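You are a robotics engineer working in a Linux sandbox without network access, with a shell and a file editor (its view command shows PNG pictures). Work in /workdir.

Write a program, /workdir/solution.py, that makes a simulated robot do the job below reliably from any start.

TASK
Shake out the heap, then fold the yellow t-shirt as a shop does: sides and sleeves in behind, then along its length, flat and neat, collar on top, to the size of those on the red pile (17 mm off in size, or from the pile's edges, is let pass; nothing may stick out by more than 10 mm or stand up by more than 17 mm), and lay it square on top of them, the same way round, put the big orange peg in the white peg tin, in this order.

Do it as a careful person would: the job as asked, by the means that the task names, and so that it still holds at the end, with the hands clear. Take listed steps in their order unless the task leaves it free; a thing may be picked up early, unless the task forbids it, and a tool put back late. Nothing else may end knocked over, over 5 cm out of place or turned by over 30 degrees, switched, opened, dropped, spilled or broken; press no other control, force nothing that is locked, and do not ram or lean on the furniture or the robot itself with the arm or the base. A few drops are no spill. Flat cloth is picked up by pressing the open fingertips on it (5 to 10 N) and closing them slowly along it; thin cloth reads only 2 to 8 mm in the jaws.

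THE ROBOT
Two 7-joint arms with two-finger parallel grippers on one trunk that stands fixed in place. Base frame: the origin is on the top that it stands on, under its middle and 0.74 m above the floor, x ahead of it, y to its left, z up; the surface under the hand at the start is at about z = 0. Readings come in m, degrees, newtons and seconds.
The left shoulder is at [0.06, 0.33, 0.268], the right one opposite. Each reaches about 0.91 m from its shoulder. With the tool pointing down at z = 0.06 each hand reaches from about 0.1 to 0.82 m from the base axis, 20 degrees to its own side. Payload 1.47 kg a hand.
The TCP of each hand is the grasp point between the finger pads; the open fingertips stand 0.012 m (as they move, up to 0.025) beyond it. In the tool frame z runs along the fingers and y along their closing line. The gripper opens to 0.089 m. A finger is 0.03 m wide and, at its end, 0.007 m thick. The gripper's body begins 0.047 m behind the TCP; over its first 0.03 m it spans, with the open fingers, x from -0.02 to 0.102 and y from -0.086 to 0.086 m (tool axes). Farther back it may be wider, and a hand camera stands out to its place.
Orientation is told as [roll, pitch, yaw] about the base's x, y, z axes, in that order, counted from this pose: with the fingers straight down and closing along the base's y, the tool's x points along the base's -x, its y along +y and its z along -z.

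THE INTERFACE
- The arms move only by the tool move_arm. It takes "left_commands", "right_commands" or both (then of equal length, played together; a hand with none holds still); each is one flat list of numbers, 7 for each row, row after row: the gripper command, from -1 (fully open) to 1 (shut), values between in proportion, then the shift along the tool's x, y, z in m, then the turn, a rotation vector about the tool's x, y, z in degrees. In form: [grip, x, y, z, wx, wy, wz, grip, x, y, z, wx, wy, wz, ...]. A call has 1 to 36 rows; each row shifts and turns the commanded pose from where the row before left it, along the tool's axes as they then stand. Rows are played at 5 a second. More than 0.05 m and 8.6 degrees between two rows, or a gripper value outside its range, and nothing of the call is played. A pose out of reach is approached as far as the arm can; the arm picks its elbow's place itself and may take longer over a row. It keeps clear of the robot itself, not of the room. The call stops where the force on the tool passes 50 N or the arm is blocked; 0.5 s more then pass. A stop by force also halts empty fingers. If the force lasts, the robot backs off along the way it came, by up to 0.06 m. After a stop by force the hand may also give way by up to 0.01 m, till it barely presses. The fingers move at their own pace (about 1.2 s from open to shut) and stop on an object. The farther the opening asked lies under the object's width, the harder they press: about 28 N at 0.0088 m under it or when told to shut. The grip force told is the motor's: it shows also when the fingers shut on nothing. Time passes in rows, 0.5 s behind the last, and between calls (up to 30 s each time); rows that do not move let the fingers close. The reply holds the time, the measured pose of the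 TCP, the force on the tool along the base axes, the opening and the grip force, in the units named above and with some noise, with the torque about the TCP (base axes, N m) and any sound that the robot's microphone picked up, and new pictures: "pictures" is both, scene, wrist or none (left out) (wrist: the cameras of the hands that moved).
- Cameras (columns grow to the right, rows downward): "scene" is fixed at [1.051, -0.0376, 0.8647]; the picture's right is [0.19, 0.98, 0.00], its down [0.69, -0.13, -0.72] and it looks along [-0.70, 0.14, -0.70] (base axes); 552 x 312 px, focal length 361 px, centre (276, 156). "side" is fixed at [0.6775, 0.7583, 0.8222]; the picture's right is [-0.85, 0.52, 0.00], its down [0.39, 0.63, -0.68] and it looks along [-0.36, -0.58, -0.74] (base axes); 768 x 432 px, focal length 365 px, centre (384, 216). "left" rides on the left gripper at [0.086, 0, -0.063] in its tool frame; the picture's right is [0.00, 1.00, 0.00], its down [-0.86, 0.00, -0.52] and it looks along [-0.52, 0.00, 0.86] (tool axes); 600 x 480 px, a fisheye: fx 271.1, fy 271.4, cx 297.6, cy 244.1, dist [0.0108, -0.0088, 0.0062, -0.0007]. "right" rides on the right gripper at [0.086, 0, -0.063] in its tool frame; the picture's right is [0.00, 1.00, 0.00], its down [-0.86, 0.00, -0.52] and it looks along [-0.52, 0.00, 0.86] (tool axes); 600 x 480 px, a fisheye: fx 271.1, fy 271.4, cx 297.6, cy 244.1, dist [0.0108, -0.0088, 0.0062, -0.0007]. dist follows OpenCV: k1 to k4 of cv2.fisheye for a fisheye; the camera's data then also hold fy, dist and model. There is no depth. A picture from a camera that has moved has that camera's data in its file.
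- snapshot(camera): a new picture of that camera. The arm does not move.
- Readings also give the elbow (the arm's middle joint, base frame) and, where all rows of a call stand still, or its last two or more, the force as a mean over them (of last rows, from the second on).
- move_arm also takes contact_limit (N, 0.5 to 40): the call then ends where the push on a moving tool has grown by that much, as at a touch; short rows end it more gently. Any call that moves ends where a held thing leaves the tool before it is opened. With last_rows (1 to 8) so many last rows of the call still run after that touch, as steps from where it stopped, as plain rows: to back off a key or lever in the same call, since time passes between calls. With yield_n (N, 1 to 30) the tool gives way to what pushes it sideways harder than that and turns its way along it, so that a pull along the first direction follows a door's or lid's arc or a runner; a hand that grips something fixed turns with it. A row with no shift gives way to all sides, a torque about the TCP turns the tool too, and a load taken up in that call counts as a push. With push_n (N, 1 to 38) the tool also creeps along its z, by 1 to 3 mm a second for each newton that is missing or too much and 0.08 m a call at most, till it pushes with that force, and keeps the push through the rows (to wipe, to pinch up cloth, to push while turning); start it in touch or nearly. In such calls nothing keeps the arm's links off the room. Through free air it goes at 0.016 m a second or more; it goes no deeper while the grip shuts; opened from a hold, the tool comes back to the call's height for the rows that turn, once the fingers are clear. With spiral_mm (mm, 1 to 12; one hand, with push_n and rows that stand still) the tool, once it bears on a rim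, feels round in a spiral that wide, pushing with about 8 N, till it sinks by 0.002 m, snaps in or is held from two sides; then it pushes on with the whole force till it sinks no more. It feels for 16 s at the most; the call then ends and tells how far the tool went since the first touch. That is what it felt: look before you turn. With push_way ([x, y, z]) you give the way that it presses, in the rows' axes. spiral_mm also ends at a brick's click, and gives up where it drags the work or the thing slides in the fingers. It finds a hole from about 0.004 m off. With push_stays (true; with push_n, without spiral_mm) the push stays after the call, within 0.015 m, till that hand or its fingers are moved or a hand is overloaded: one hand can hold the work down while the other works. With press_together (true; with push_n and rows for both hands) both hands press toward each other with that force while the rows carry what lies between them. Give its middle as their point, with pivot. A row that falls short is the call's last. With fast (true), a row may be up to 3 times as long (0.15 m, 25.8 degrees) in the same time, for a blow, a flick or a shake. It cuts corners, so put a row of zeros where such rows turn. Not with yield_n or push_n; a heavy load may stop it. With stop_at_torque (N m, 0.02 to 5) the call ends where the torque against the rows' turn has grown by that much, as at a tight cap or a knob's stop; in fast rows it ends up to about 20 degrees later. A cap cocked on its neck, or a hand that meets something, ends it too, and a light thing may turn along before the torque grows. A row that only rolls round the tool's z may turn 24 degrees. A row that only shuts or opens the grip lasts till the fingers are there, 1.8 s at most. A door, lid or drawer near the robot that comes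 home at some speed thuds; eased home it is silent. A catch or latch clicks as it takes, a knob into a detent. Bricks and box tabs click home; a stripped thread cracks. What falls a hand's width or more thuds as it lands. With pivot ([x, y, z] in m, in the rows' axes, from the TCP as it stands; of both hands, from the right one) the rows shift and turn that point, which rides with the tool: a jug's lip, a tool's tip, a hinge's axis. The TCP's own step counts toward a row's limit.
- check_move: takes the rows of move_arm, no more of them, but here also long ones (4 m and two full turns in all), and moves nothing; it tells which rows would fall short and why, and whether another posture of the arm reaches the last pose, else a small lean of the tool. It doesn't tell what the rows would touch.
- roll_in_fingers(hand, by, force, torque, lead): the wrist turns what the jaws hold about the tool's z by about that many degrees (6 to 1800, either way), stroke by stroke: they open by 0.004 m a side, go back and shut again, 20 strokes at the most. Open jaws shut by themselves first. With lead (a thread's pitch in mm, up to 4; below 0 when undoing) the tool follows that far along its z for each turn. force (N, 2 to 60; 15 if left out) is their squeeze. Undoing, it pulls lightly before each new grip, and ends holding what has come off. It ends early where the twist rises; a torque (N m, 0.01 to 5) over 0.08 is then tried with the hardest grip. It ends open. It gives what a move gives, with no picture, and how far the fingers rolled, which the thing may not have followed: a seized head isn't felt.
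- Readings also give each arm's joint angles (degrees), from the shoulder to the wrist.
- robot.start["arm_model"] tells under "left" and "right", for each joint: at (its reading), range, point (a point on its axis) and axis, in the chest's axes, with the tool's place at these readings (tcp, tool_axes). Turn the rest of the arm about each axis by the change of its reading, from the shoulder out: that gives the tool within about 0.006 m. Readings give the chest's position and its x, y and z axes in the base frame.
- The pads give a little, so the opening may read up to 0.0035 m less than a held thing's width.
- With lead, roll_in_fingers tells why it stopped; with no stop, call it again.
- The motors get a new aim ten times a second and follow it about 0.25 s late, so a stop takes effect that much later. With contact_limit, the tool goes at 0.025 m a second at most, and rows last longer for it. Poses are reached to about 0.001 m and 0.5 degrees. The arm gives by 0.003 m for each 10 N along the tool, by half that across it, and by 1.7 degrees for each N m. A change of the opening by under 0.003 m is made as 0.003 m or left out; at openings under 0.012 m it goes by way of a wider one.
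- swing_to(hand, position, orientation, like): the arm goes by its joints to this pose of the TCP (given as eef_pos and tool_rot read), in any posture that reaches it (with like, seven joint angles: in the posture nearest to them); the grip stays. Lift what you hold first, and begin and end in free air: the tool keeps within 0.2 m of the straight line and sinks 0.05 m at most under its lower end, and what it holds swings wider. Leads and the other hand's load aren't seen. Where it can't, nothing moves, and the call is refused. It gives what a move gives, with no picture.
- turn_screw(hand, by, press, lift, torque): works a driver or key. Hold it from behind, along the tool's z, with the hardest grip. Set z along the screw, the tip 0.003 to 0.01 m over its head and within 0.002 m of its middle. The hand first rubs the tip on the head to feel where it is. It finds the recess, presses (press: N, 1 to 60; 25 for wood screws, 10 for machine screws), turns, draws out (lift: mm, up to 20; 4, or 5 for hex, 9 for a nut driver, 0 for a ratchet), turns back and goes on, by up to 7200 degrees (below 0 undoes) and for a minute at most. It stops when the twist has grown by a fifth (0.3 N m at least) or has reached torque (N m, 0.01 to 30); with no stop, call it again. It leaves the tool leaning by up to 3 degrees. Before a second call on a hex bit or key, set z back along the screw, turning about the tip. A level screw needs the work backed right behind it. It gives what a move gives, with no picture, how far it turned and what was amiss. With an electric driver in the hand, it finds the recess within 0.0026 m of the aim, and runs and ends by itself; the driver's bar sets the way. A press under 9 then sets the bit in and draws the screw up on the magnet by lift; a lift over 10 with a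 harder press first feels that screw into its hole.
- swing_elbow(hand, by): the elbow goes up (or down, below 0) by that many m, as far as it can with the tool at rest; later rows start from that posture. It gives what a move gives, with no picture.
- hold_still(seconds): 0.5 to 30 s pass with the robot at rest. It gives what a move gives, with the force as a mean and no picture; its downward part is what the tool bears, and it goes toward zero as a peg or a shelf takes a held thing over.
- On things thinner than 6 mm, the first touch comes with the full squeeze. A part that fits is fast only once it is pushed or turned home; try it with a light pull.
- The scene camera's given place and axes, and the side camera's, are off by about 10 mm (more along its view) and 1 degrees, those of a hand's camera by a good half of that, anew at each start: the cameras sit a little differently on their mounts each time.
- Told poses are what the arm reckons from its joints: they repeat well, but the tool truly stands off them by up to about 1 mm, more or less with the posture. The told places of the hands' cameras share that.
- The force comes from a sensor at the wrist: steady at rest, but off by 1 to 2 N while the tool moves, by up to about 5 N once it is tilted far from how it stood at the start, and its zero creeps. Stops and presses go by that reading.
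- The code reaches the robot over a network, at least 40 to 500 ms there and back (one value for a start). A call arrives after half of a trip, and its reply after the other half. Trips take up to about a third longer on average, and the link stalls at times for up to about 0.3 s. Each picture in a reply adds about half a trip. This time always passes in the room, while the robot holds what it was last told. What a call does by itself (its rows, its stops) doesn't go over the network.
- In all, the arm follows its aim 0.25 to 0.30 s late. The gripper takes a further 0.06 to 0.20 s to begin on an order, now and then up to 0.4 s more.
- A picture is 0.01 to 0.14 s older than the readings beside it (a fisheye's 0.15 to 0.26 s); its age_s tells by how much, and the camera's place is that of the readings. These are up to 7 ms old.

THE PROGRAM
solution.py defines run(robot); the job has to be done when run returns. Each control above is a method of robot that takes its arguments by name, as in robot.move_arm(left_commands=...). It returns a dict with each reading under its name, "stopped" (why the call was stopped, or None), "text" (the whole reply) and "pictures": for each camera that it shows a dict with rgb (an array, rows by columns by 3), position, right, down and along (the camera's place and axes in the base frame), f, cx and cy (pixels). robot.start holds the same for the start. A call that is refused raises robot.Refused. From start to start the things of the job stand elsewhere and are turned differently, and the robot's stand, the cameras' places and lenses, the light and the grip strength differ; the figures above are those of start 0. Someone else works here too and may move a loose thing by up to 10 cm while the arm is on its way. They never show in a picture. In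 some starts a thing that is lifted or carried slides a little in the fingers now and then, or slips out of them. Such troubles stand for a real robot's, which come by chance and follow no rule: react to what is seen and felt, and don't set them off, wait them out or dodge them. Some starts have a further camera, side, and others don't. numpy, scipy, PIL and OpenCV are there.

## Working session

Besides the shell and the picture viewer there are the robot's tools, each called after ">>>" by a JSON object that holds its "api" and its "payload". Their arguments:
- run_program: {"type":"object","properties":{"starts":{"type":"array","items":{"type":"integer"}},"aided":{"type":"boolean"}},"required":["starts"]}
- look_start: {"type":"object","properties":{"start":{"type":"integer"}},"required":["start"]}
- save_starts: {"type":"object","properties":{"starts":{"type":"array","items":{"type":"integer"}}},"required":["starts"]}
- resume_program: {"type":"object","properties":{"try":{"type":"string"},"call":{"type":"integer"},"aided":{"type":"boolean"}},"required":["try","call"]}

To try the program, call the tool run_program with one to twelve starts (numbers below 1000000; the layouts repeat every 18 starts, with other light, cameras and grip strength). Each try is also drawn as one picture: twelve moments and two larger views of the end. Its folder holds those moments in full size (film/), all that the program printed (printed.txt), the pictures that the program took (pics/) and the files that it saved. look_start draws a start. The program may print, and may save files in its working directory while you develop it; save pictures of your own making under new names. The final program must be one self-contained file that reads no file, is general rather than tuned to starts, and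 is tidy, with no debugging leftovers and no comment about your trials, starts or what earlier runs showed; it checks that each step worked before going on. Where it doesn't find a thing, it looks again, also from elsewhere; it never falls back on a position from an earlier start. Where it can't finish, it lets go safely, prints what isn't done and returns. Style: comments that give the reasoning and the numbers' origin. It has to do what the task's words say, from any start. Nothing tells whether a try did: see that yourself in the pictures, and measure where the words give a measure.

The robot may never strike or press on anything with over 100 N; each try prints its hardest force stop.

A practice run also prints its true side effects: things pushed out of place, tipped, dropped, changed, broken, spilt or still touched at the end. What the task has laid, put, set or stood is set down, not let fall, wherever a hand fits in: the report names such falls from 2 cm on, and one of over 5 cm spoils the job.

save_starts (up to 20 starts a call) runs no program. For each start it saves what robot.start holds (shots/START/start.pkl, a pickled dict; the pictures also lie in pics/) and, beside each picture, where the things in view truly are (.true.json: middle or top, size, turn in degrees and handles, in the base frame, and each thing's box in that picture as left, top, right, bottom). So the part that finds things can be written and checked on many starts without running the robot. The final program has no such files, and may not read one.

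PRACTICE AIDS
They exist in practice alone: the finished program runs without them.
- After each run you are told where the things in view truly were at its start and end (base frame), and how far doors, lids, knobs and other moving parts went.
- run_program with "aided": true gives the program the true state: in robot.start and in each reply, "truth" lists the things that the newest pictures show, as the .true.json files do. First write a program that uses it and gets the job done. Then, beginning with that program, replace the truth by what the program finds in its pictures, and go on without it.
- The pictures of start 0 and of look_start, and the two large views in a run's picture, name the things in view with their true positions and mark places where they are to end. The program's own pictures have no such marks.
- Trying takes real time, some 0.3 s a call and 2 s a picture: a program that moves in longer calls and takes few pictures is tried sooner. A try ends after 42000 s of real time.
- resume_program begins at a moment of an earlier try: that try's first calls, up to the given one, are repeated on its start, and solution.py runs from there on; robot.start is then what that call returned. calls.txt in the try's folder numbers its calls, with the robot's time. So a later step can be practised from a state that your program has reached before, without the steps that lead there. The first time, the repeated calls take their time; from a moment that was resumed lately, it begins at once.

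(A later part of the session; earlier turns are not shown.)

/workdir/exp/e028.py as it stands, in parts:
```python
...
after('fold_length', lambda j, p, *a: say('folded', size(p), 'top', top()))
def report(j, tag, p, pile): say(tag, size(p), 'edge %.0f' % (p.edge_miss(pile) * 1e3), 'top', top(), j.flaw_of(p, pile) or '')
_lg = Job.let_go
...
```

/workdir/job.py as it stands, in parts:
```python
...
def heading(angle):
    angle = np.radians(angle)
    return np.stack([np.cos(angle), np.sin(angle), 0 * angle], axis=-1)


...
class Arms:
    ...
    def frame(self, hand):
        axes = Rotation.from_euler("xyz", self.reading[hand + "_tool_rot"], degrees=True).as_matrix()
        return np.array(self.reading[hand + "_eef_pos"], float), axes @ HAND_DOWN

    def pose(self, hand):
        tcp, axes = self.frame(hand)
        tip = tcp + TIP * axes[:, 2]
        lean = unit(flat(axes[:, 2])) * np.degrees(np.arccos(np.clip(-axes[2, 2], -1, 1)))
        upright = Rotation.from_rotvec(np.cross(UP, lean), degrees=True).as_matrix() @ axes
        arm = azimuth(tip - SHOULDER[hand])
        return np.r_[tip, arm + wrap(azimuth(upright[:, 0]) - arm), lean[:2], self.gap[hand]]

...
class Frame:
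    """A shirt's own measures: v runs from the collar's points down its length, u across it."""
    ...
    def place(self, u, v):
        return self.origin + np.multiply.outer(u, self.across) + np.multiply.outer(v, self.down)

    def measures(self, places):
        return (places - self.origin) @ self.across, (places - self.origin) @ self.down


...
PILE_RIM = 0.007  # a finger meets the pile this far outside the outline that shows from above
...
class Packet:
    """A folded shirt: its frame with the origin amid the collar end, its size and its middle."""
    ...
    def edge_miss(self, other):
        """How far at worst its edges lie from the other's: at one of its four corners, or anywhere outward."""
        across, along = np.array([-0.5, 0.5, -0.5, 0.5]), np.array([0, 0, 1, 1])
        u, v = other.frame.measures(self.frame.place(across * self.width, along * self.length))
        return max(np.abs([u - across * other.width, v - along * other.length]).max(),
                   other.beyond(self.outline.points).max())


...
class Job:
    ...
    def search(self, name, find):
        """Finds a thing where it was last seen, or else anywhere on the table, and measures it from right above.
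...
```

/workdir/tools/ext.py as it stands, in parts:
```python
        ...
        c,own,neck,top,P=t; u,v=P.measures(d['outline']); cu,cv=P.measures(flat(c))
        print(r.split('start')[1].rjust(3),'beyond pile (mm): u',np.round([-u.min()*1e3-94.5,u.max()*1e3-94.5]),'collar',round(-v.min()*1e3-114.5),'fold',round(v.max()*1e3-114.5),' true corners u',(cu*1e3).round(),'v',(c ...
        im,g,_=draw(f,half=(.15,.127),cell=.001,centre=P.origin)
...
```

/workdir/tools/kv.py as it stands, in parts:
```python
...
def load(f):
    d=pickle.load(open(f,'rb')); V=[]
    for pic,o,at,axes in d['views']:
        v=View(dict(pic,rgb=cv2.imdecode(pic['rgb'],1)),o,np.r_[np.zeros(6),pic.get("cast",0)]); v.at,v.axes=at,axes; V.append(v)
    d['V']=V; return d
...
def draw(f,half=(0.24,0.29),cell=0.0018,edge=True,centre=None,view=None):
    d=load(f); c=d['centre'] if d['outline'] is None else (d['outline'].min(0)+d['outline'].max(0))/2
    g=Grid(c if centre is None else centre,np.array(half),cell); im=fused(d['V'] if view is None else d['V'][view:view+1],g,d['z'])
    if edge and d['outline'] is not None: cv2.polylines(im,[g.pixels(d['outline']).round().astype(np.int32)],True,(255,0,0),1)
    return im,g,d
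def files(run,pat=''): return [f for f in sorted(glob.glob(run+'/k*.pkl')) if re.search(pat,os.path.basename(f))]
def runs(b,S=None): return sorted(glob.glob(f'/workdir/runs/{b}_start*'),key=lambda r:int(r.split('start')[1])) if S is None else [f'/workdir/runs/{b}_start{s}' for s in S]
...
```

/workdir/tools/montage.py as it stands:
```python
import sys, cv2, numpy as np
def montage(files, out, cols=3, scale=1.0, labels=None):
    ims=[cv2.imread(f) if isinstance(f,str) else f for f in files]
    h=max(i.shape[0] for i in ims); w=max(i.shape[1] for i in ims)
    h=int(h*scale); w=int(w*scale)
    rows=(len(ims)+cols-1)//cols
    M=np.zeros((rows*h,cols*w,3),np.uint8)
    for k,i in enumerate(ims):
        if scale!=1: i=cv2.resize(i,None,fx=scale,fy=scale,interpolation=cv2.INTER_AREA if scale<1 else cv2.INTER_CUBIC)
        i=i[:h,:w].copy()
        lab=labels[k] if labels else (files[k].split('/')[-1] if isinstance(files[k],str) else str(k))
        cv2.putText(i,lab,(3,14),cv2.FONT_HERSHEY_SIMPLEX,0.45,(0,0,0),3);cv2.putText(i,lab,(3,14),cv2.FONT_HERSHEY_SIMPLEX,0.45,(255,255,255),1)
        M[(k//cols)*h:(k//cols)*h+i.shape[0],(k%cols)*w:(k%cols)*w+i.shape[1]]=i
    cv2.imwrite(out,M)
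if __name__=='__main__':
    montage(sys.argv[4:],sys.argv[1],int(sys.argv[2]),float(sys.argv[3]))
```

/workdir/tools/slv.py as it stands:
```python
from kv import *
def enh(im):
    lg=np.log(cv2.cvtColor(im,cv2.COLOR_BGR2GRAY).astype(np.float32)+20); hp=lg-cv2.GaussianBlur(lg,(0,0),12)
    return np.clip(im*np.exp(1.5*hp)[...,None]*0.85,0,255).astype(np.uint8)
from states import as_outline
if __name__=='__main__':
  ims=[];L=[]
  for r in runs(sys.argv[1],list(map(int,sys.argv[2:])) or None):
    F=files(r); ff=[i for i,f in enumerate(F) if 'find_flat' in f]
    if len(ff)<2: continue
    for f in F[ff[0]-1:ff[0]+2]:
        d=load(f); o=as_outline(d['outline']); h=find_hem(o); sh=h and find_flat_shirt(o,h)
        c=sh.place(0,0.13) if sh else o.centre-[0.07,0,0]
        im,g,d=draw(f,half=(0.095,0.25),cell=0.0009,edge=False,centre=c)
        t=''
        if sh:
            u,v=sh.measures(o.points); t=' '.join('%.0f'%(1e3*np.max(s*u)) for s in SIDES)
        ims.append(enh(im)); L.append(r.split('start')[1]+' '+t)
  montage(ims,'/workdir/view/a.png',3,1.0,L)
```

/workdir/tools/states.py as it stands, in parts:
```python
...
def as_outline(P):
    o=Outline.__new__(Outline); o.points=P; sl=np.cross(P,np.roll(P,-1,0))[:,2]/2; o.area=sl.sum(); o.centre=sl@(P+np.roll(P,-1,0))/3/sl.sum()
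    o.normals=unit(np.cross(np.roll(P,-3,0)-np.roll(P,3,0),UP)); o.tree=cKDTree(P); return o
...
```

```bash
cd /workdir; sed -n 300,471p src/p2_vision.py
```

```text
        mask = (agreement(views, grid, z, colour) > share) & (top > 0)
        return outlines(morph(morph(mask, cv2.MORPH_CLOSE, 2), cv2.MORPH_OPEN, 2), grid, least_area)


# The t-shirt as it lies flat: its length, the width of its hem, and its top edge from shoulder to shoulder.
SHIRT_LENGTH, HEM_WIDTH = 0.42, 0.318
SHOULDERS = polyline([(-0.135, 0.047), (-0.051, 0), (-0.028, 0.011), (0, 0.014),
                      (0.028, 0.011), (0.051, 0), (0.135, 0.047)], 0.005)
# A sleeve with its tip at the origin: from the underarm round the cuff and along the shoulder to the collar.
SLEEVE = polyline([(0.107, 0.03), (0.10, 0), (0, 0), (-0.007, 0.07), (0.006, 0.222), (0.04, 0.26), (0.06, 0.31)], 0.008)
PILE_RIM = 0.007  # a finger meets the pile this far outside the outline that shows from above
PILE_TOP = 0.042  # two folded shirts of 21 mm
TIN_RADIUS, TIN_HEIGHT = 0.046, 0.06
PEG_LENGTH, PEG_HEIGHT = 0.068, 0.016


def find_hem(outline):
    """The hem's corners, left one first, and the way up the shirt; None if no edge passes for the hem.

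    No other edge of the shirt is a third of a metre long with a straight side square to it at both ends. The
    sides are judged over 0.12 m, and the 24 mm next to a corner are left out, as it may be tucked under.
    """
    corners = [outline.tree.query(corner[0])[1] for corner in outline.corners()]
    skip, side = round(0.024 / outline.SPACING), round(0.12 / outline.SPACING)
    for a, b in itertools.permutations(corners, 2):
        if not 0.75 < (b - a) % len(outline.points) * outline.SPACING / HEM_WIDTH < 1.25:
            continue
        (first, hem, second), misses = zip(*(outline.stretch(*ends) for ends in (
            (a - side, a - skip), (a + skip, b - skip), (b + skip, b + side))))
        inward = unit(second.down - first.down)
        # A shirt laid by its sleeves trails away from the robot, so only a hem within 28 degrees of that counts.
        if (max(misses) > 0.006 or angle_between(-first.down, second.down) > 20
                or angle_between(hem.across, inward) > 16 or inward[0] > -0.88):
            continue
        ends = [line.place(0, -hem.measures(line.origin)[0] / (line.down @ hem.across)) for line in (first, second)]
        if 0.85 < np.linalg.norm(ends[0] - ends[1]) / HEM_WIDTH < 1.12:
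            return np.array(sorted(ends, key=lambda end: -end[1])), inward
    return None


def likeliest_sleeve(outline):
    """Among the corners that trail behind the edge by which the shirt was laid, the one most like a sleeve's tip."""
    def misfit(corner):
        place, inward, _ = corner
        fits = [outline.fit(SLEEVE * (side, 1), Frame(place, heading(azimuth(inward) - 45 * side))) for side in SIDES]
        return min(np.minimum(miss, 0.015).mean() + (np.linalg.norm(frame.origin - place) > 0.025)
                   for frame, miss in fits)

    trailing = [corner for corner in outline.corners() if corner[0][0] > outline.points[:, 0].min() + 0.08]
    return min(trailing, key=misfit)[:2] if trailing else outline.farthest_corner(heading(0))


def find_flat_shirt(outline, hem):
    """The shirt's frame if it lies flat: collar and shoulders whole, square to the sides and at full length."""
    corners, inward = hem
    middle = corners.mean(axis=0)
    along = Frame(middle, np.sum(corners - outline.nearest(corners + 0.15 * inward), axis=0))
    u, v = along.measures(outline.points)
    top, miss = outline.fit(SHOULDERS, Frame(along.place(0, v[np.abs(u) < 0.08].min()), along.down))
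    shirt = Frame(top.origin, middle - top.origin)
    skew = max(angle_between(way, shirt.down) for way in (top.down, along.down))
    whole = abs(np.linalg.norm(middle - top.origin) / SHIRT_LENGTH - 1) < 0.09
    return shirt if whole and skew < 7 and miss.mean() < 0.005 and miss.max() < 0.02 else None


def shows_front(views, shirt):
    """Whether the front's deep neckline, a thin dark seam 0.12 m wide and 0.07 m deep, is on top.

    The best fitting arc is scored in units of the cloth's own mottle: the front gives about 2, the back 1.
    """
    t = np.linspace(-0.85, 0.85, 60)
    arcs = np.array([shirt.place(shift + 0.06 * t, depth - (depth - 0.012) * np.abs(t) ** power)
                     for shift in np.linspace(-0.008, 0.008, 9) for depth in np.linspace(0.06, 0.078, 13)
                     for power in (1.5, 2, 2.5)]) + UP * 0.004
    across = np.cross(UP, unit(np.gradient(arcs, axis=1)))
    scores = []
    for view in views:
        light = cv2.GaussianBlur(np.log(view.picture["rgb"].sum(axis=-1, dtype=np.float32) + 30), (0, 0), 0.6)
        left, seam, right = (cv2.remap(light, view.pixels(arcs + step * across), None, cv2.INTER_LINEAR)
                             for step in (-0.003, 0, 0.003))
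        dark = (left + right) / 2 - seam
        scores.append(np.clip(dark / (np.median(np.abs(dark)) + 1e-4), -3, 3).mean(axis=1).max())
    return np.mean(scores) > 1.6


class Packet:
    """A folded shirt: its frame with the origin amid the collar end, its size and its middle."""

    def __init__(self, outline, down=None, rim=0.0):
        centre, axis, length, _ = outline.box()
        if down is None:
            collar = SHOULDERS[np.abs(SHOULDERS[:, 0]) < 0.075]
            down = min((axis, -axis), key=lambda way: outline.fit(
                collar, Frame(centre - way * length / 2, way))[1].mean())
        if abs(axis @ down) < 0.7:
            axis = np.cross(axis, UP)
        frame = Frame(centre, axis * np.sign(axis @ down))
        # The two long sides give a finer direction than the box, which any one bump tilts.
        for _ in range(2):
            u, v = frame.measures(outline.points)
            sides = [(side * u > 0.04) & (np.abs(v - 0.01) < 0.07) for side in SIDES]
            if min(side.sum() for side in sides) < 5:
                raise Setback("what should be a folded shirt has no straight sides")
            slope, middle = np.mean([np.polyfit(v[side], u[side], 1) for side in sides], axis=0)
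            frame = Frame(frame.place(middle, 0), frame.down + slope * frame.across)
        u, v = frame.measures(outline.points)
        half, end = np.median(np.abs(u[sides[0] | sides[1]])), np.median(v[(v > 0) & (np.abs(u) < 0.07)])
        self.outline, self.frame = outline, Frame(frame.place(0, v.min() - rim), frame.down)
        self.width, self.length = 2 * (half + rim), end - v.min() + 2 * rim
        self.pose = Frame(self.frame.place(0, self.length / 2), frame.down)
        self.sticks_out = max(np.abs(u).max() - half, v.max() - end)
        # The outline shows about 2 mm more than the cloth's extremes, which are thin.
        self.extent = np.array([np.ptp(u), np.ptp(v)]) - 0.002

    def size_miss(self, other):
        return np.abs(np.array([(self.width, self.length), self.extent]) - (other.width, other.length)).max()

    def beyond(self, places):
        """How far these places lie outside its rectangle."""
        u, v = self.pose.measures(places)
        return np.maximum(np.abs(u) - self.width / 2, np.abs(v) - self.length / 2)

    def edge_miss(self, other):
        """How far at worst its edges lie from the other's: at one of its four corners, or anywhere outward."""
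        across, along = np.array([-0.5, 0.5, -0.5, 0.5]), np.array([0, 0, 1, 1])
        u, v = other.frame.measures(self.frame.place(across * self.width, along * self.length))
        return max(np.abs([u - across * other.width, v - along * other.length]).max(),
                   other.beyond(self.outline.points).max())


def find_tin(views, grid, table):
    """The tin's middle, where a disc ends in a round, bright rim at the tin's height; None if there is none.

    The rim scores the share of it at which the light falls off outward: 0.6 to 0.9, and anything else under 0.5.
    """
    reach = int((TIN_RADIUS + 0.006) / grid.cell)
    spokes = np.mgrid[-reach:reach + 1, -reach:reach + 1] * grid.cell
    radius = np.hypot(*spokes) + 1e-9
    ring, disc = np.exp(-((radius - TIN_RADIUS) / 0.002) ** 2), 1.0 * (radius < TIN_RADIUS)
    rim, voters = np.zeros(grid.shape), np.zeros(grid.shape)
    for view in views:
        rgb, seen = view.onto(grid, TIN_HEIGHT)
        # White differs most from the green planks in red.
        slope = np.gradient(cv2.GaussianBlur(np.log(rgb[..., 0] + 20.0), (0, 0), 0.8))
        slope /= np.hypot(*slope) + 0.03
        whole = cv2.filter2D(1.0 * seen, -1, ring / ring.sum()) > 0.97
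        rim -= whole * sum(cv2.filter2D(s, -1, ring / ring.sum() * spoke / radius) for s, spoke in zip(slope, spokes))
        voters += whole
    dyed = cv2.filter2D(agreement(views, grid, TIN_HEIGHT, cloth_or_planks), -1, disc / disc.sum())
    # The arms' own feet, which are white and round too, stand behind x = 0.15.
    points = grid.points(0.0)
    on_table = ((points[..., :2] > table.corners.min(axis=0)[:2] + 0.03)
                & (points[..., :2] < table.corners.max(axis=0)[:2] - 0.03)).all(axis=-1) & (points[..., 0] > 0.17)
    score = rim / np.maximum(voters, 1) * (dyed < 0.5) * on_table
    best = np.unravel_index(score.argmax(), grid.shape)
    return grid.places(best[::-1]) if score[best] > 0.5 else None


def find_peg(views, grid, table):
    """The peg's middle and long axis; None if nothing orange has its size. The floor behind the robot is orange too."""
    for outline in table.patches(views, grid, PEG_HEIGHT * 0.75, orange, 0.0003, share=0.6, beyond=-0.008):
        centre, axis, length, width = outline.box()
        if abs(length - PEG_LENGTH) < 0.02 and 0.009 < width < 0.034 and centre[0] > 0.03:
            return centre, axis
    return None


def holds_peg(views, tin):
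    """Whether the tin's floor shows the peg's strong orange; empty, it is no more than a dull brown."""
    grid = Grid(tin, 0.034, 0.001)
    share = agreement(views, grid, PEG_HEIGHT, lambda hue, saturation, _: (hue < 36) & (saturation > 0.6))
    return share[np.linalg.norm(grid.points(0.0) - tin, axis=-1) < 0.034].mean() > 0.1
```

```bash
cd /workdir/tools; cat kv.py; grep -n "PACKET" ../runs/028_start319/log.txt | head -8; grep -A2 "stack/carry" ../runs/028_start319/log.txt | cut -c1-130; python3 - <<'E'
from kv import *
from slv import enh
r='/workdir/runs/028_start319/'
ims=[];L=[]
for f in ['k09_fold_side','k10_fold_side','k11_fold_length','k14_find_pile','k15_stack','k16_carry','k18_mend','k20_square_up']:
    im=draw(r+f+'.pkl',half=(0.25,0.21) if 'side' in f else (0.15,0.126),cell=0.00143 if 'side' in f else 0.00086,edge=False)[0]
    ims.append(enh(cv2.resize(im,(294,350)))); L.append(f)
montage(ims,'/workdir/view/a.png',4,1.0,L)
E
```

```text
"""kv.py out.png run_glob [tags] : maps of the kept views, one row per run"""
import sys,glob,pickle,re,os; sys.path.insert(0,'/workdir'); sys.path.insert(0,'/workdir/tools')
import numpy as np, cv2
from job import *
from montage import montage
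np.set_printoptions(precision=3,suppress=True,linewidth=200)
def load(f):
    d=pickle.load(open(f,'rb')); V=[]
    for pic,o,at,axes in d['views']:
        v=View(dict(pic,rgb=cv2.imdecode(pic['rgb'],1)),o,np.r_[np.zeros(6),pic.get("cast",0)]); v.at,v.axes=at,axes; V.append(v)
    d['V']=V; return d
def table(run):
    t=Table.__new__(Table); t.corners=pickle.load(open(run+'/stock.pkl','rb'))[0]; t.far_edge=np.sort(t.corners[:,0])[2]; return t
def fused(V,g,z):
    acc=0;w=0
    for v in V:
        rgb,seen=v.onto(g,z); d=np.linalg.norm(g.points(z)-v.at,axis=-1); ww=(seen*(0.2/d)**24+1e-20*0)[...,None]; acc=acc+rgb*ww; w=w+ww
    return np.ascontiguousarray((acc/np.maximum(w,1e-30)).astype(np.uint8)[...,::-1])
def draw(f,half=(0.24,0.29),cell=0.0018,edge=True,centre=None,view=None):
    d=load(f); c=d['centre'] if d['outline'] is None else (d['outline'].min(0)+d['outline'].max(0))/2
    g=Grid(c if centre is None else centre,np.array(half),cell); im=fused(d['V'] if view is None else d['V'][view:view+1],g,d['z'])
    if edge and d['outline'] is not None: cv2.polylines(im,[g.pixels(d['outline']).round().astype(np.int32)],True,(255,0,0),1)
    return im,g,d
def files(run,pat=''): return [f for f in sorted(glob.glob(run+'/k*.pkl')) if re.search(pat,os.path.basename(f))]
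def runs(b,S=None): return sorted(glob.glob(f'/workdir/runs/{b}_start*'),key=lambda r:int(r.split('start')[1])) if S is None else [f'/workdir/runs/{b}_start{s}' for s in S]
def sheet(out,R,pat,cols=None,**k):
    rows=[[(draw(f,**k)[0],r.split('start')[1]+' '+os.path.basename(f)[1:-4]) for f in files(r,pat)] for r in R]
    if cols: it=sum(rows,[])
    else:
        cols=max(map(len,rows)); z=np.zeros_like(max(rows,key=len)[0][0]); it=sum([r+[(z,'')]*(cols-len(r)) for r in rows],[])
    montage([i[0] for i in it],'/workdir/view/'+out,cols,1.0,[i[1] for i in it])
def outline_of(f,z=None):
    d=load(f); g=Grid(d['centre'],np.array([.36,.42]),.0015); z=z or d['z']
    seen=sum(v.onto(g,z)[1] for v in d['V'])>0
    m=agreement(d['V'],g,z,yellow)>.85
    idx=ndimage.distance_transform_edt(~seen,return_distances=False,return_indices=True); m=m[tuple(idx)]
    m&=g.points(0)[...,0]<table(os.path.dirname(f)).far_edge-.004
    return outlines(morph(morph(m,cv2.MORPH_CLOSE,2),cv2.MORPH_OPEN,2),g,.008)[0]
51:   PACKET [0.29  0.215] collar az -11.0  0.191 x 0.228 out 0.001
320:   PACKET [ 0.523 -0.169] collar az 0.3  0.185 x 0.230 out 0.002
337:   PACKET [0.29  0.216] collar az -10.9  0.191 x 0.228 out 0.001
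363:   PACKET [0.303 0.061] collar az 0.2  0.189 x 0.228 out 0.002
391:   PACKET [0.364 0.064] collar az 2.7  0.188 x 0.228 out 0.002
401:   PACKET [ 0.524 -0.169] collar az -0.1  0.185 x 0.231 out 0.002
438:   PACKET [0.352 0.063] collar az 4.2  0.194 x 0.240 out 0.007
484:   PACKET [0.352 0.063] collar az 4.1  0.196 x 0.238 out 0.006
#124 move_ stack/carry t=318.8 (+3.5) real 137 
      l [ 0.575 -0.106  0.288] yaw 90 lean [ 6. -5.] F [-0.9, -0.2, 0.6] o 0.0067 q [38, 39, 4, 50, -3, 84, 131]
      r [ 0.571 -0.228  0.288] yaw -90 lean [-0. -0.] F [0.2, 0.1, -0.3] o 0.0078 q [-15, 10, 30, 93, -5, 79, 105]
#125 move_ stack/carry t=321.9 (+3.1) real 94 
      l [0.5   0.131 0.29 ] yaw 93 lean [0. 0.] F [-0.6, -0.4, 0.4] o 0.0067 q [26, 0, -1, 102, 0, 77, 117]
      r [0.506 0.008 0.287] yaw -88 lean [ 0. -0.] F [0.3, 0.1, -0.3] o 0.0078 q [6, 20, 40, 82, -13, 82, 133]
#126 move_ stack/carry t=324.7 (+2.8) real 105 
      l [0.319 0.123 0.084] yaw 93 lean [-10.  -0.] F [-0.4, -0.3, 0.7] o 0.0067 q [30, -9, 5, 147, 9, 50, 122]
      r [ 0.326 -0.003  0.084] yaw -87 lean [-9. -0.] F [0.2, 0.6, 0.0] o 0.0078 q [5, 8, 43, 130, 1, 51, 135]
#127 move_ stack/carry t=328.0 (+3.3) real 130 
      l [0.237 0.119 0.138] yaw 93 lean [-15.  -1.] F [-0.4, 0.0, 0.6] o 0.0348 q [33, -24, 8, 151, 15, 66, 125]
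      r [ 0.245 -0.008  0.137] yaw -87 lean [-15.  -1.] F [0.0, 0.3, -0.2] o 0.0344 q [6, -8, 46, 134, 19, 64, 128]
```

View /workdir/view/a.png

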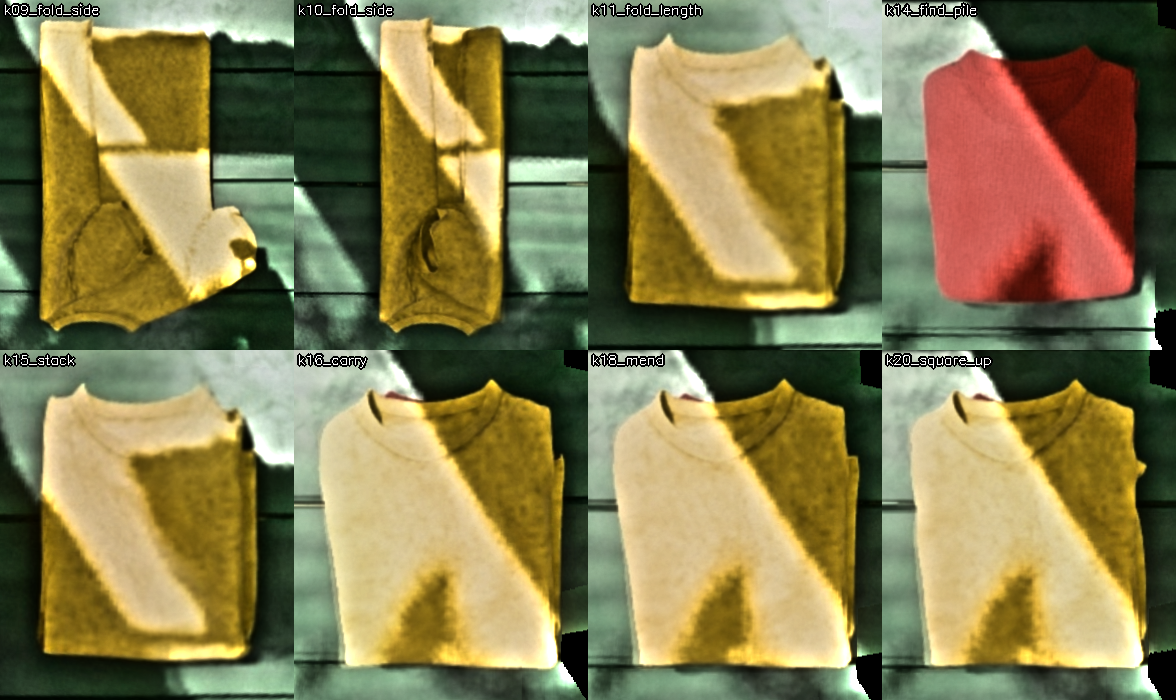

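```bash
cd /workdir/tools; grep "Y corners" ../runs/028_start319/log.txt | tail -16 | head -8 | cut -c1-330; cat > lay.py <<'E'
"""lay.py batches: where the first laid packet lies relative to the pile (as measured)"""
from kv import *
from states import as_outline
for b in sys.argv[1:]:
  for r in runs(b):
    F=files(r); la=[f for f in F if re.search('laid|_carry',os.path.basename(f))]
    if not la: continue
    pre=F[:F.index(la[0])]
    red_=[f for f in pre if re.search('red|find_pile',os.path.basename(f))][-1]; P=Packet(as_outline(load(red_)['outline']),rim=PILE_RIM)
    try:
        k0=Packet(as_outline(load(pre[-1])['outline']),P.frame.down)
        k=Packet(as_outline(load(la[0])['outline']),P.frame.down)
    except Exception as e: print(r,e); continue
    u,v=P.frame.measures(k.frame.origin); u2,v2=P.frame.measures(k.frame.place(0,k.length))
    print(b,r.split('start')[1],'before %.0fx%.0f laid %.0fx%.0f'%(k0.width*1e3,k0.length*1e3,k.width*1e3,k.length*1e3),'collar u %5.1f v %5.1f  fold u %5.1f v %5.1f'%(u*1e3,v*1e3,u2*1e3,(v2-P.length)*1e3),'edge %.0f'%(k.edge_miss(P)*1e3),'pile',P.pose.origin[:2])
E
python3 lay.py 026 027 028
```

```text
      Y corners [[0.412, -0.249, 0.021], [0.624, -0.242, 0.01], [0.635, -0.085, 0.009], [0.419, -0.075, 0.024]] own [[0.598, -0.149, 0.011], [0.584, -0.208, 0.007], [0.558, -0.223, 0.015], [0.526, -0.204, 0.024]] neck [0.631, -0.161, 0.002] top 0.036 open 0.28
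      Y corners [[0.412, -0.249, 0.021], [0.624, -0.242, 0.01], [0.635, -0.085, 0.009], [0.419, -0.075, 0.024]] own [[0.598, -0.149, 0.011], [0.584, -0.208, 0.007], [0.558, -0.223, 0.015], [0.526, -0.204, 0.024]] neck [0.631, -0.161, 0.002] top 0.036 open 0.28
      Y corners [[0.246, -0.033, 0.054], [0.454, -0.025, 0.047], [0.44, 0.174, 0.033], [0.241, 0.144, 0.069]] own [[0.427, 0.082, 0.049], [0.416, 0.015, 0.052], [0.388, 0.002, 0.057], [0.398, 0.034, 0.06]] neck [0.459, 0.077, 0.043] top 0.077 open 0.3
      Y corners [[0.246, -0.033, 0.054], [0.454, -0.025, 0.047], [0.44, 0.174, 0.033], [0.241, 0.144, 0.069]] own [[0.427, 0.082, 0.049], [0.416, 0.015, 0.052], [0.388, 0.002, 0.057], [0.398, 0.034, 0.06]] neck [0.459, 0.077, 0.043] top 0.077 open 0.3
      Y corners [[0.246, -0.033, 0.054], [0.455, -0.025, 0.047], [0.439, 0.174, 0.032], [0.24, 0.145, 0.068]] own [[0.427, 0.083, 0.049], [0.416, 0.015, 0.051], [0.39, 0.002, 0.056], [0.397, 0.035, 0.056]] neck [0.46, 0.079, 0.043] top 0.072 open 0.31
      Y corners [[0.246, -0.033, 0.054], [0.455, -0.025, 0.047], [0.439, 0.174, 0.032], [0.24, 0.145, 0.068]] own [[0.427, 0.083, 0.049], [0.416, 0.015, 0.051], [0.39, 0.002, 0.056], [0.397, 0.035, 0.056]] neck [0.46, 0.079, 0.043] top 0.072 open 0.31
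      Y corners [[0.246, -0.036, 0.055], [0.454, -0.026, 0.048], [0.446, 0.164, 0.04], [0.241, 0.143, 0.068]] own [[0.427, 0.079, 0.049], [0.416, 0.014, 0.052], [0.391, 0.003, 0.058], [0.397, 0.033, 0.056]] neck [0.461, 0.075, 0.043] top 0.076 open 0.3
      Y corners [[0.246, -0.036, 0.055], [0.454, -0.026, 0.048], [0.446, 0.164, 0.04], [0.241, 0.143, 0.068]] own [[0.427, 0.079, 0.049], [0.416, 0.014, 0.052], [0.391, 0.003, 0.058], [0.397, 0.033, 0.056]] neck [0.461, 0.075, 0.043] top 0.076 open 0.3
026 112 before 175x224 laid 188x229 collar u  -3.1 v  -3.1  fold u   0.5 v  -3.6 edge 8 pile [0.367 0.253]
026 119 before 189x235 laid 205x239 collar u   3.4 v  -4.8  fold u   2.4 v   6.5 edge 17 pile [0.352 0.129]
026 201 before 176x226 laid 183x229 collar u  -1.6 v   1.6  fold u   0.8 v   3.1 edge 4 pile [0.364 0.298]
026 203 before 177x226 laid 184x226 collar u   2.9 v   2.5  fold u  -2.7 v   0.5 edge 6 pile [0.342 0.211]
026 206 before 186x245 laid 231x256 collar u -17.4 v -15.4  fold u   5.1 v   9.8 edge 40 pile [0.349 0.153]
026 207 before 178x232 laid 195x235 collar u   5.8 v  -3.6  fold u  -0.7 v   5.3 edge 16 pile [0.338 0.221]
026 210 before 179x233 laid 196x239 collar u   0.4 v  -7.2  fold u  -3.8 v   5.5 edge 17 pile [0.34  0.032]
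026 211 before 187x229 laid 191x232 collar u  -0.9 v  -0.6  fold u -10.8 v   2.9 edge 11 pile [0.361 0.064]
026 215 before 205x224 laid 196x233 collar u  16.8 v  -1.7  fold u   3.0 v   5.8 edge 22 pile [0.355 0.386]
027 300 before 182x230 laid 188x236 collar u   5.9 v  -0.1  fold u   0.7 v   9.4 edge 13 pile [0.363 0.039]
027 301 before 181x228 laid 185x227 collar u   4.8 v   3.1  fold u   1.3 v   1.3 edge 9 pile [0.36  0.064]
027 302 before 178x236 laid 183x232 collar u  -6.2 v  -5.4  fold u   1.9 v  -0.1 edge 9 pile [0.365 0.317]
027 305 before 172x225 laid 174x227 collar u   0.6 v   3.9  fold u  -1.8 v   3.2 edge 8 pile [0.352 0.385]
027 306 before 184x224 laid 194x225 collar u  -8.1 v   1.4  fold u  -1.7 v   0.1 edge 11 pile [0.368 0.245]
027 308 before 177x231 laid 181x226 collar u  -5.8 v  -3.3  fold u  -6.5 v  -2.1 edge 10 pile [0.368 0.286]
027 309 before 175x226 laid 177x230 collar u  -1.5 v  -4.0  fold u  -2.3 v  -1.8 edge 8 pile [0.353 0.31 ]
027 311 before 185x225 laid 190x230 collar u  -5.9 v  -0.3  fold u   6.7 v   0.7 edge 12 pile [0.34  0.218]
027 312 before 184x229 laid 188x228 collar u   0.7 v   0.5  fold u  -1.6 v   1.4 edge 4 pile [0.358 0.346]
027 314 before 180x224 laid 182x232 collar u   0.9 v  -5.0  fold u   7.5 v   0.3 edge 10 pile [0.351 0.164]
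027 316 before 173x229 laid 183x227 collar u  -1.6 v  -0.4  fold u   2.2 v  -1.4 edge 6 pile [0.338 0.335]
027 317 before 187x232 laid 186x231 collar u   0.3 v   0.5  fold u   2.3 v   4.7 edge 6 pile [0.354 0.103]
028 319 before 185x231 laid 194x240 collar u  -2.3 v   6.6  fold u   4.0 v  18.4 edge 23 pile [0.364 0.064]
028 320 before 187x222 laid 183x229 collar u  -0.0 v  -2.4  fold u   0.8 v  -0.9 edge 3 pile [0.368 0.32 ]
028 321 before 166x234 laid 170x233 collar u  -2.6 v  -1.8  fold u   5.3 v   2.5 edge 15 pile [0.329 0.209]
028 322 before 171x235 laid 173x231 collar u   6.1 v   4.0  fold u   3.4 v   6.5 edge 14 pile [0.344 0.131]
028 323 before 178x234 laid 173x240 collar u   1.4 v  -3.7  fold u  -6.3 v   6.8 edge 15 pile [0.351 0.388]
028 325 before 169x232 laid 172x228 collar u  -4.0 v   3.0  fold u  -2.9 v   4.3 edge 12 pile [0.366 0.275]
028 327 before 171x235 laid 167x236 collar u  -1.3 v  -3.6  fold u  -3.9 v   4.8 edge 14 pile [0.364 0.324]
028 328 before 174x229 laid 175x231 collar u   0.1 v  -2.1  fold u  -1.9 v   2.3 edge 8 pile [0.362 0.235]
028 330 before 169x228 laid 168x236 collar u   1.3 v  -4.5  fold u  -3.9 v   4.1 edge 15 pile [0.362 0.349]
028 331 before 170x224 laid 168x228 collar u  -2.2 v  -0.1  fold u  -3.9 v  -0.2 edge 14 pile [0.368 0.29 ]
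```

```bash
cd /workdir/tools; cat > lay2.py <<'E'
from kv import *
import ast
from states import as_outline
for r in runs(sys.argv[1]):
    F=files(r); la=[f for f in F if '_carry' in os.path.basename(f)]
    if not la: continue
    T=open(r+'/log.txt').read().split("['carry']")[0].split('\n')
    y=[l for l in T if 'Y corners' in l][-1]; C=np.array(ast.literal_eval(y.split('corners ')[1].split(' own')[0])); neck=np.array(ast.literal_eval(y.split('neck ')[1].split(' top')[0]))
    R=[l for l in T if l.startswith('      R ')][-2:]
    c=np.array(ast.literal_eval(R[0][8:].split(']')[0]+']')); yaw=float(R[0].split(']')[1])
    PT=Frame(c,-heading(yaw+90))
    pre=F[:F.index(la[0])]
    red_=[f for f in pre if re.search('red|find_pile',os.path.basename(f))][-1]; P=Packet(as_outline(load(red_)['outline']),rim=PILE_RIM)
    k=Packet(as_outline(load(la[0])['outline']),P.frame.down)
    u,v=PT.measures(C); 
    print(r.split('start')[1],'true corners u',(u*1e3).round(),'v',(v*1e3).round(),'z',(C[:,2]*1e3).round(),'neck',np.round(np.array(PT.measures(neck))*1e3),'| measured collar v %.0f fold v %.0f'%(PT.measures(k.frame.origin)[1]*1e3,PT.measures(k.frame.place(0,k.length))[1]*1e3),'pile err',np.round(np.array(PT.measures(P.pose.origin))*1e3))
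E
python3 lay2.py 028; python3 - <<'E'
from kv import *
from slv import enh
d=load('/workdir/runs/028_start319/k16_carry.pkl')
ims=[enh(np.ascontiguousarray(v.rgb[...,::-1])) for v in d['V']]
montage(ims,'/workdir/view/a.png',2,1.0,['',''])
E
```

```text
319 true corners u [  94.   93. -106.  -83.] v [121. -87. -80. 120.] z [54. 47. 33. 69.] neck [ -9. -95.] | measured collar v -107 fold v 132 pile err [1. 0.]
320 true corners u [ 81.  83. -95. -90.] v [ 110. -103.  -95.  104.] z [54. 59. 52. 62.] neck [   9. -101.] | measured collar v -115 fold v 114 pile err [0. 1.]
321 true corners u [ 88.  84. -93. -74.] v [ 108. -104.  -94.  109.] z [48. 49. 48. 50.] neck [  -4. -108.] | measured collar v -115 fold v 117 pile err [0. 1.]
322 true corners u [100. -63. -71.  83.] v [-99. -99. 113. 118.] z [55. 43. 56. 56.] neck [  30. -101.] | measured collar v -111 fold v 120 pile err [ 1. -0.]
323 true corners u [ 84.  83. -87. -80.] v [ 109. -104.  -92.  117.] z [47. 47. 45. 51.] neck [  -1. -100.] | measured collar v -117 fold v 123 pile err [0. 1.]
325 true corners u [ 75.  77. -94. -76.] v [ 112. -101.  -92.  114.] z [59. 46. 49. 57.] neck [  1. -99.] | measured collar v -108 fold v 120 pile err [0. 2.]
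327 true corners u [ 71.  84. -79. -76.] v [ 117. -103.  -99.  112.] z [55. 50. 52. 54.] neck [  -2. -102.] | measured collar v -116 fold v 119 pile err [0. 1.]
328 true corners u [ 78.  84. -79. -80.] v [ 109. -103. -101.  112.] z [68. 46. 51. 53.] neck [  -3. -105.] | measured collar v -114 fold v 117 pile err [0. 1.]
330 true corners u [ 74.  85. -86. -77.] v [ 113. -104.  -97.  117.] z [66. 49. 49. 60.] neck [   9. -100.] | measured collar v -116 fold v 120 pile err [1. 2.]
331 true corners u [ 80.  87. -83. -79.] v [ 102. -102. -101.  111.] z [53. 49. 49. 56.] neck [   1. -102.] | measured collar v -114 fold v 114 pile err [1. 0.]
```

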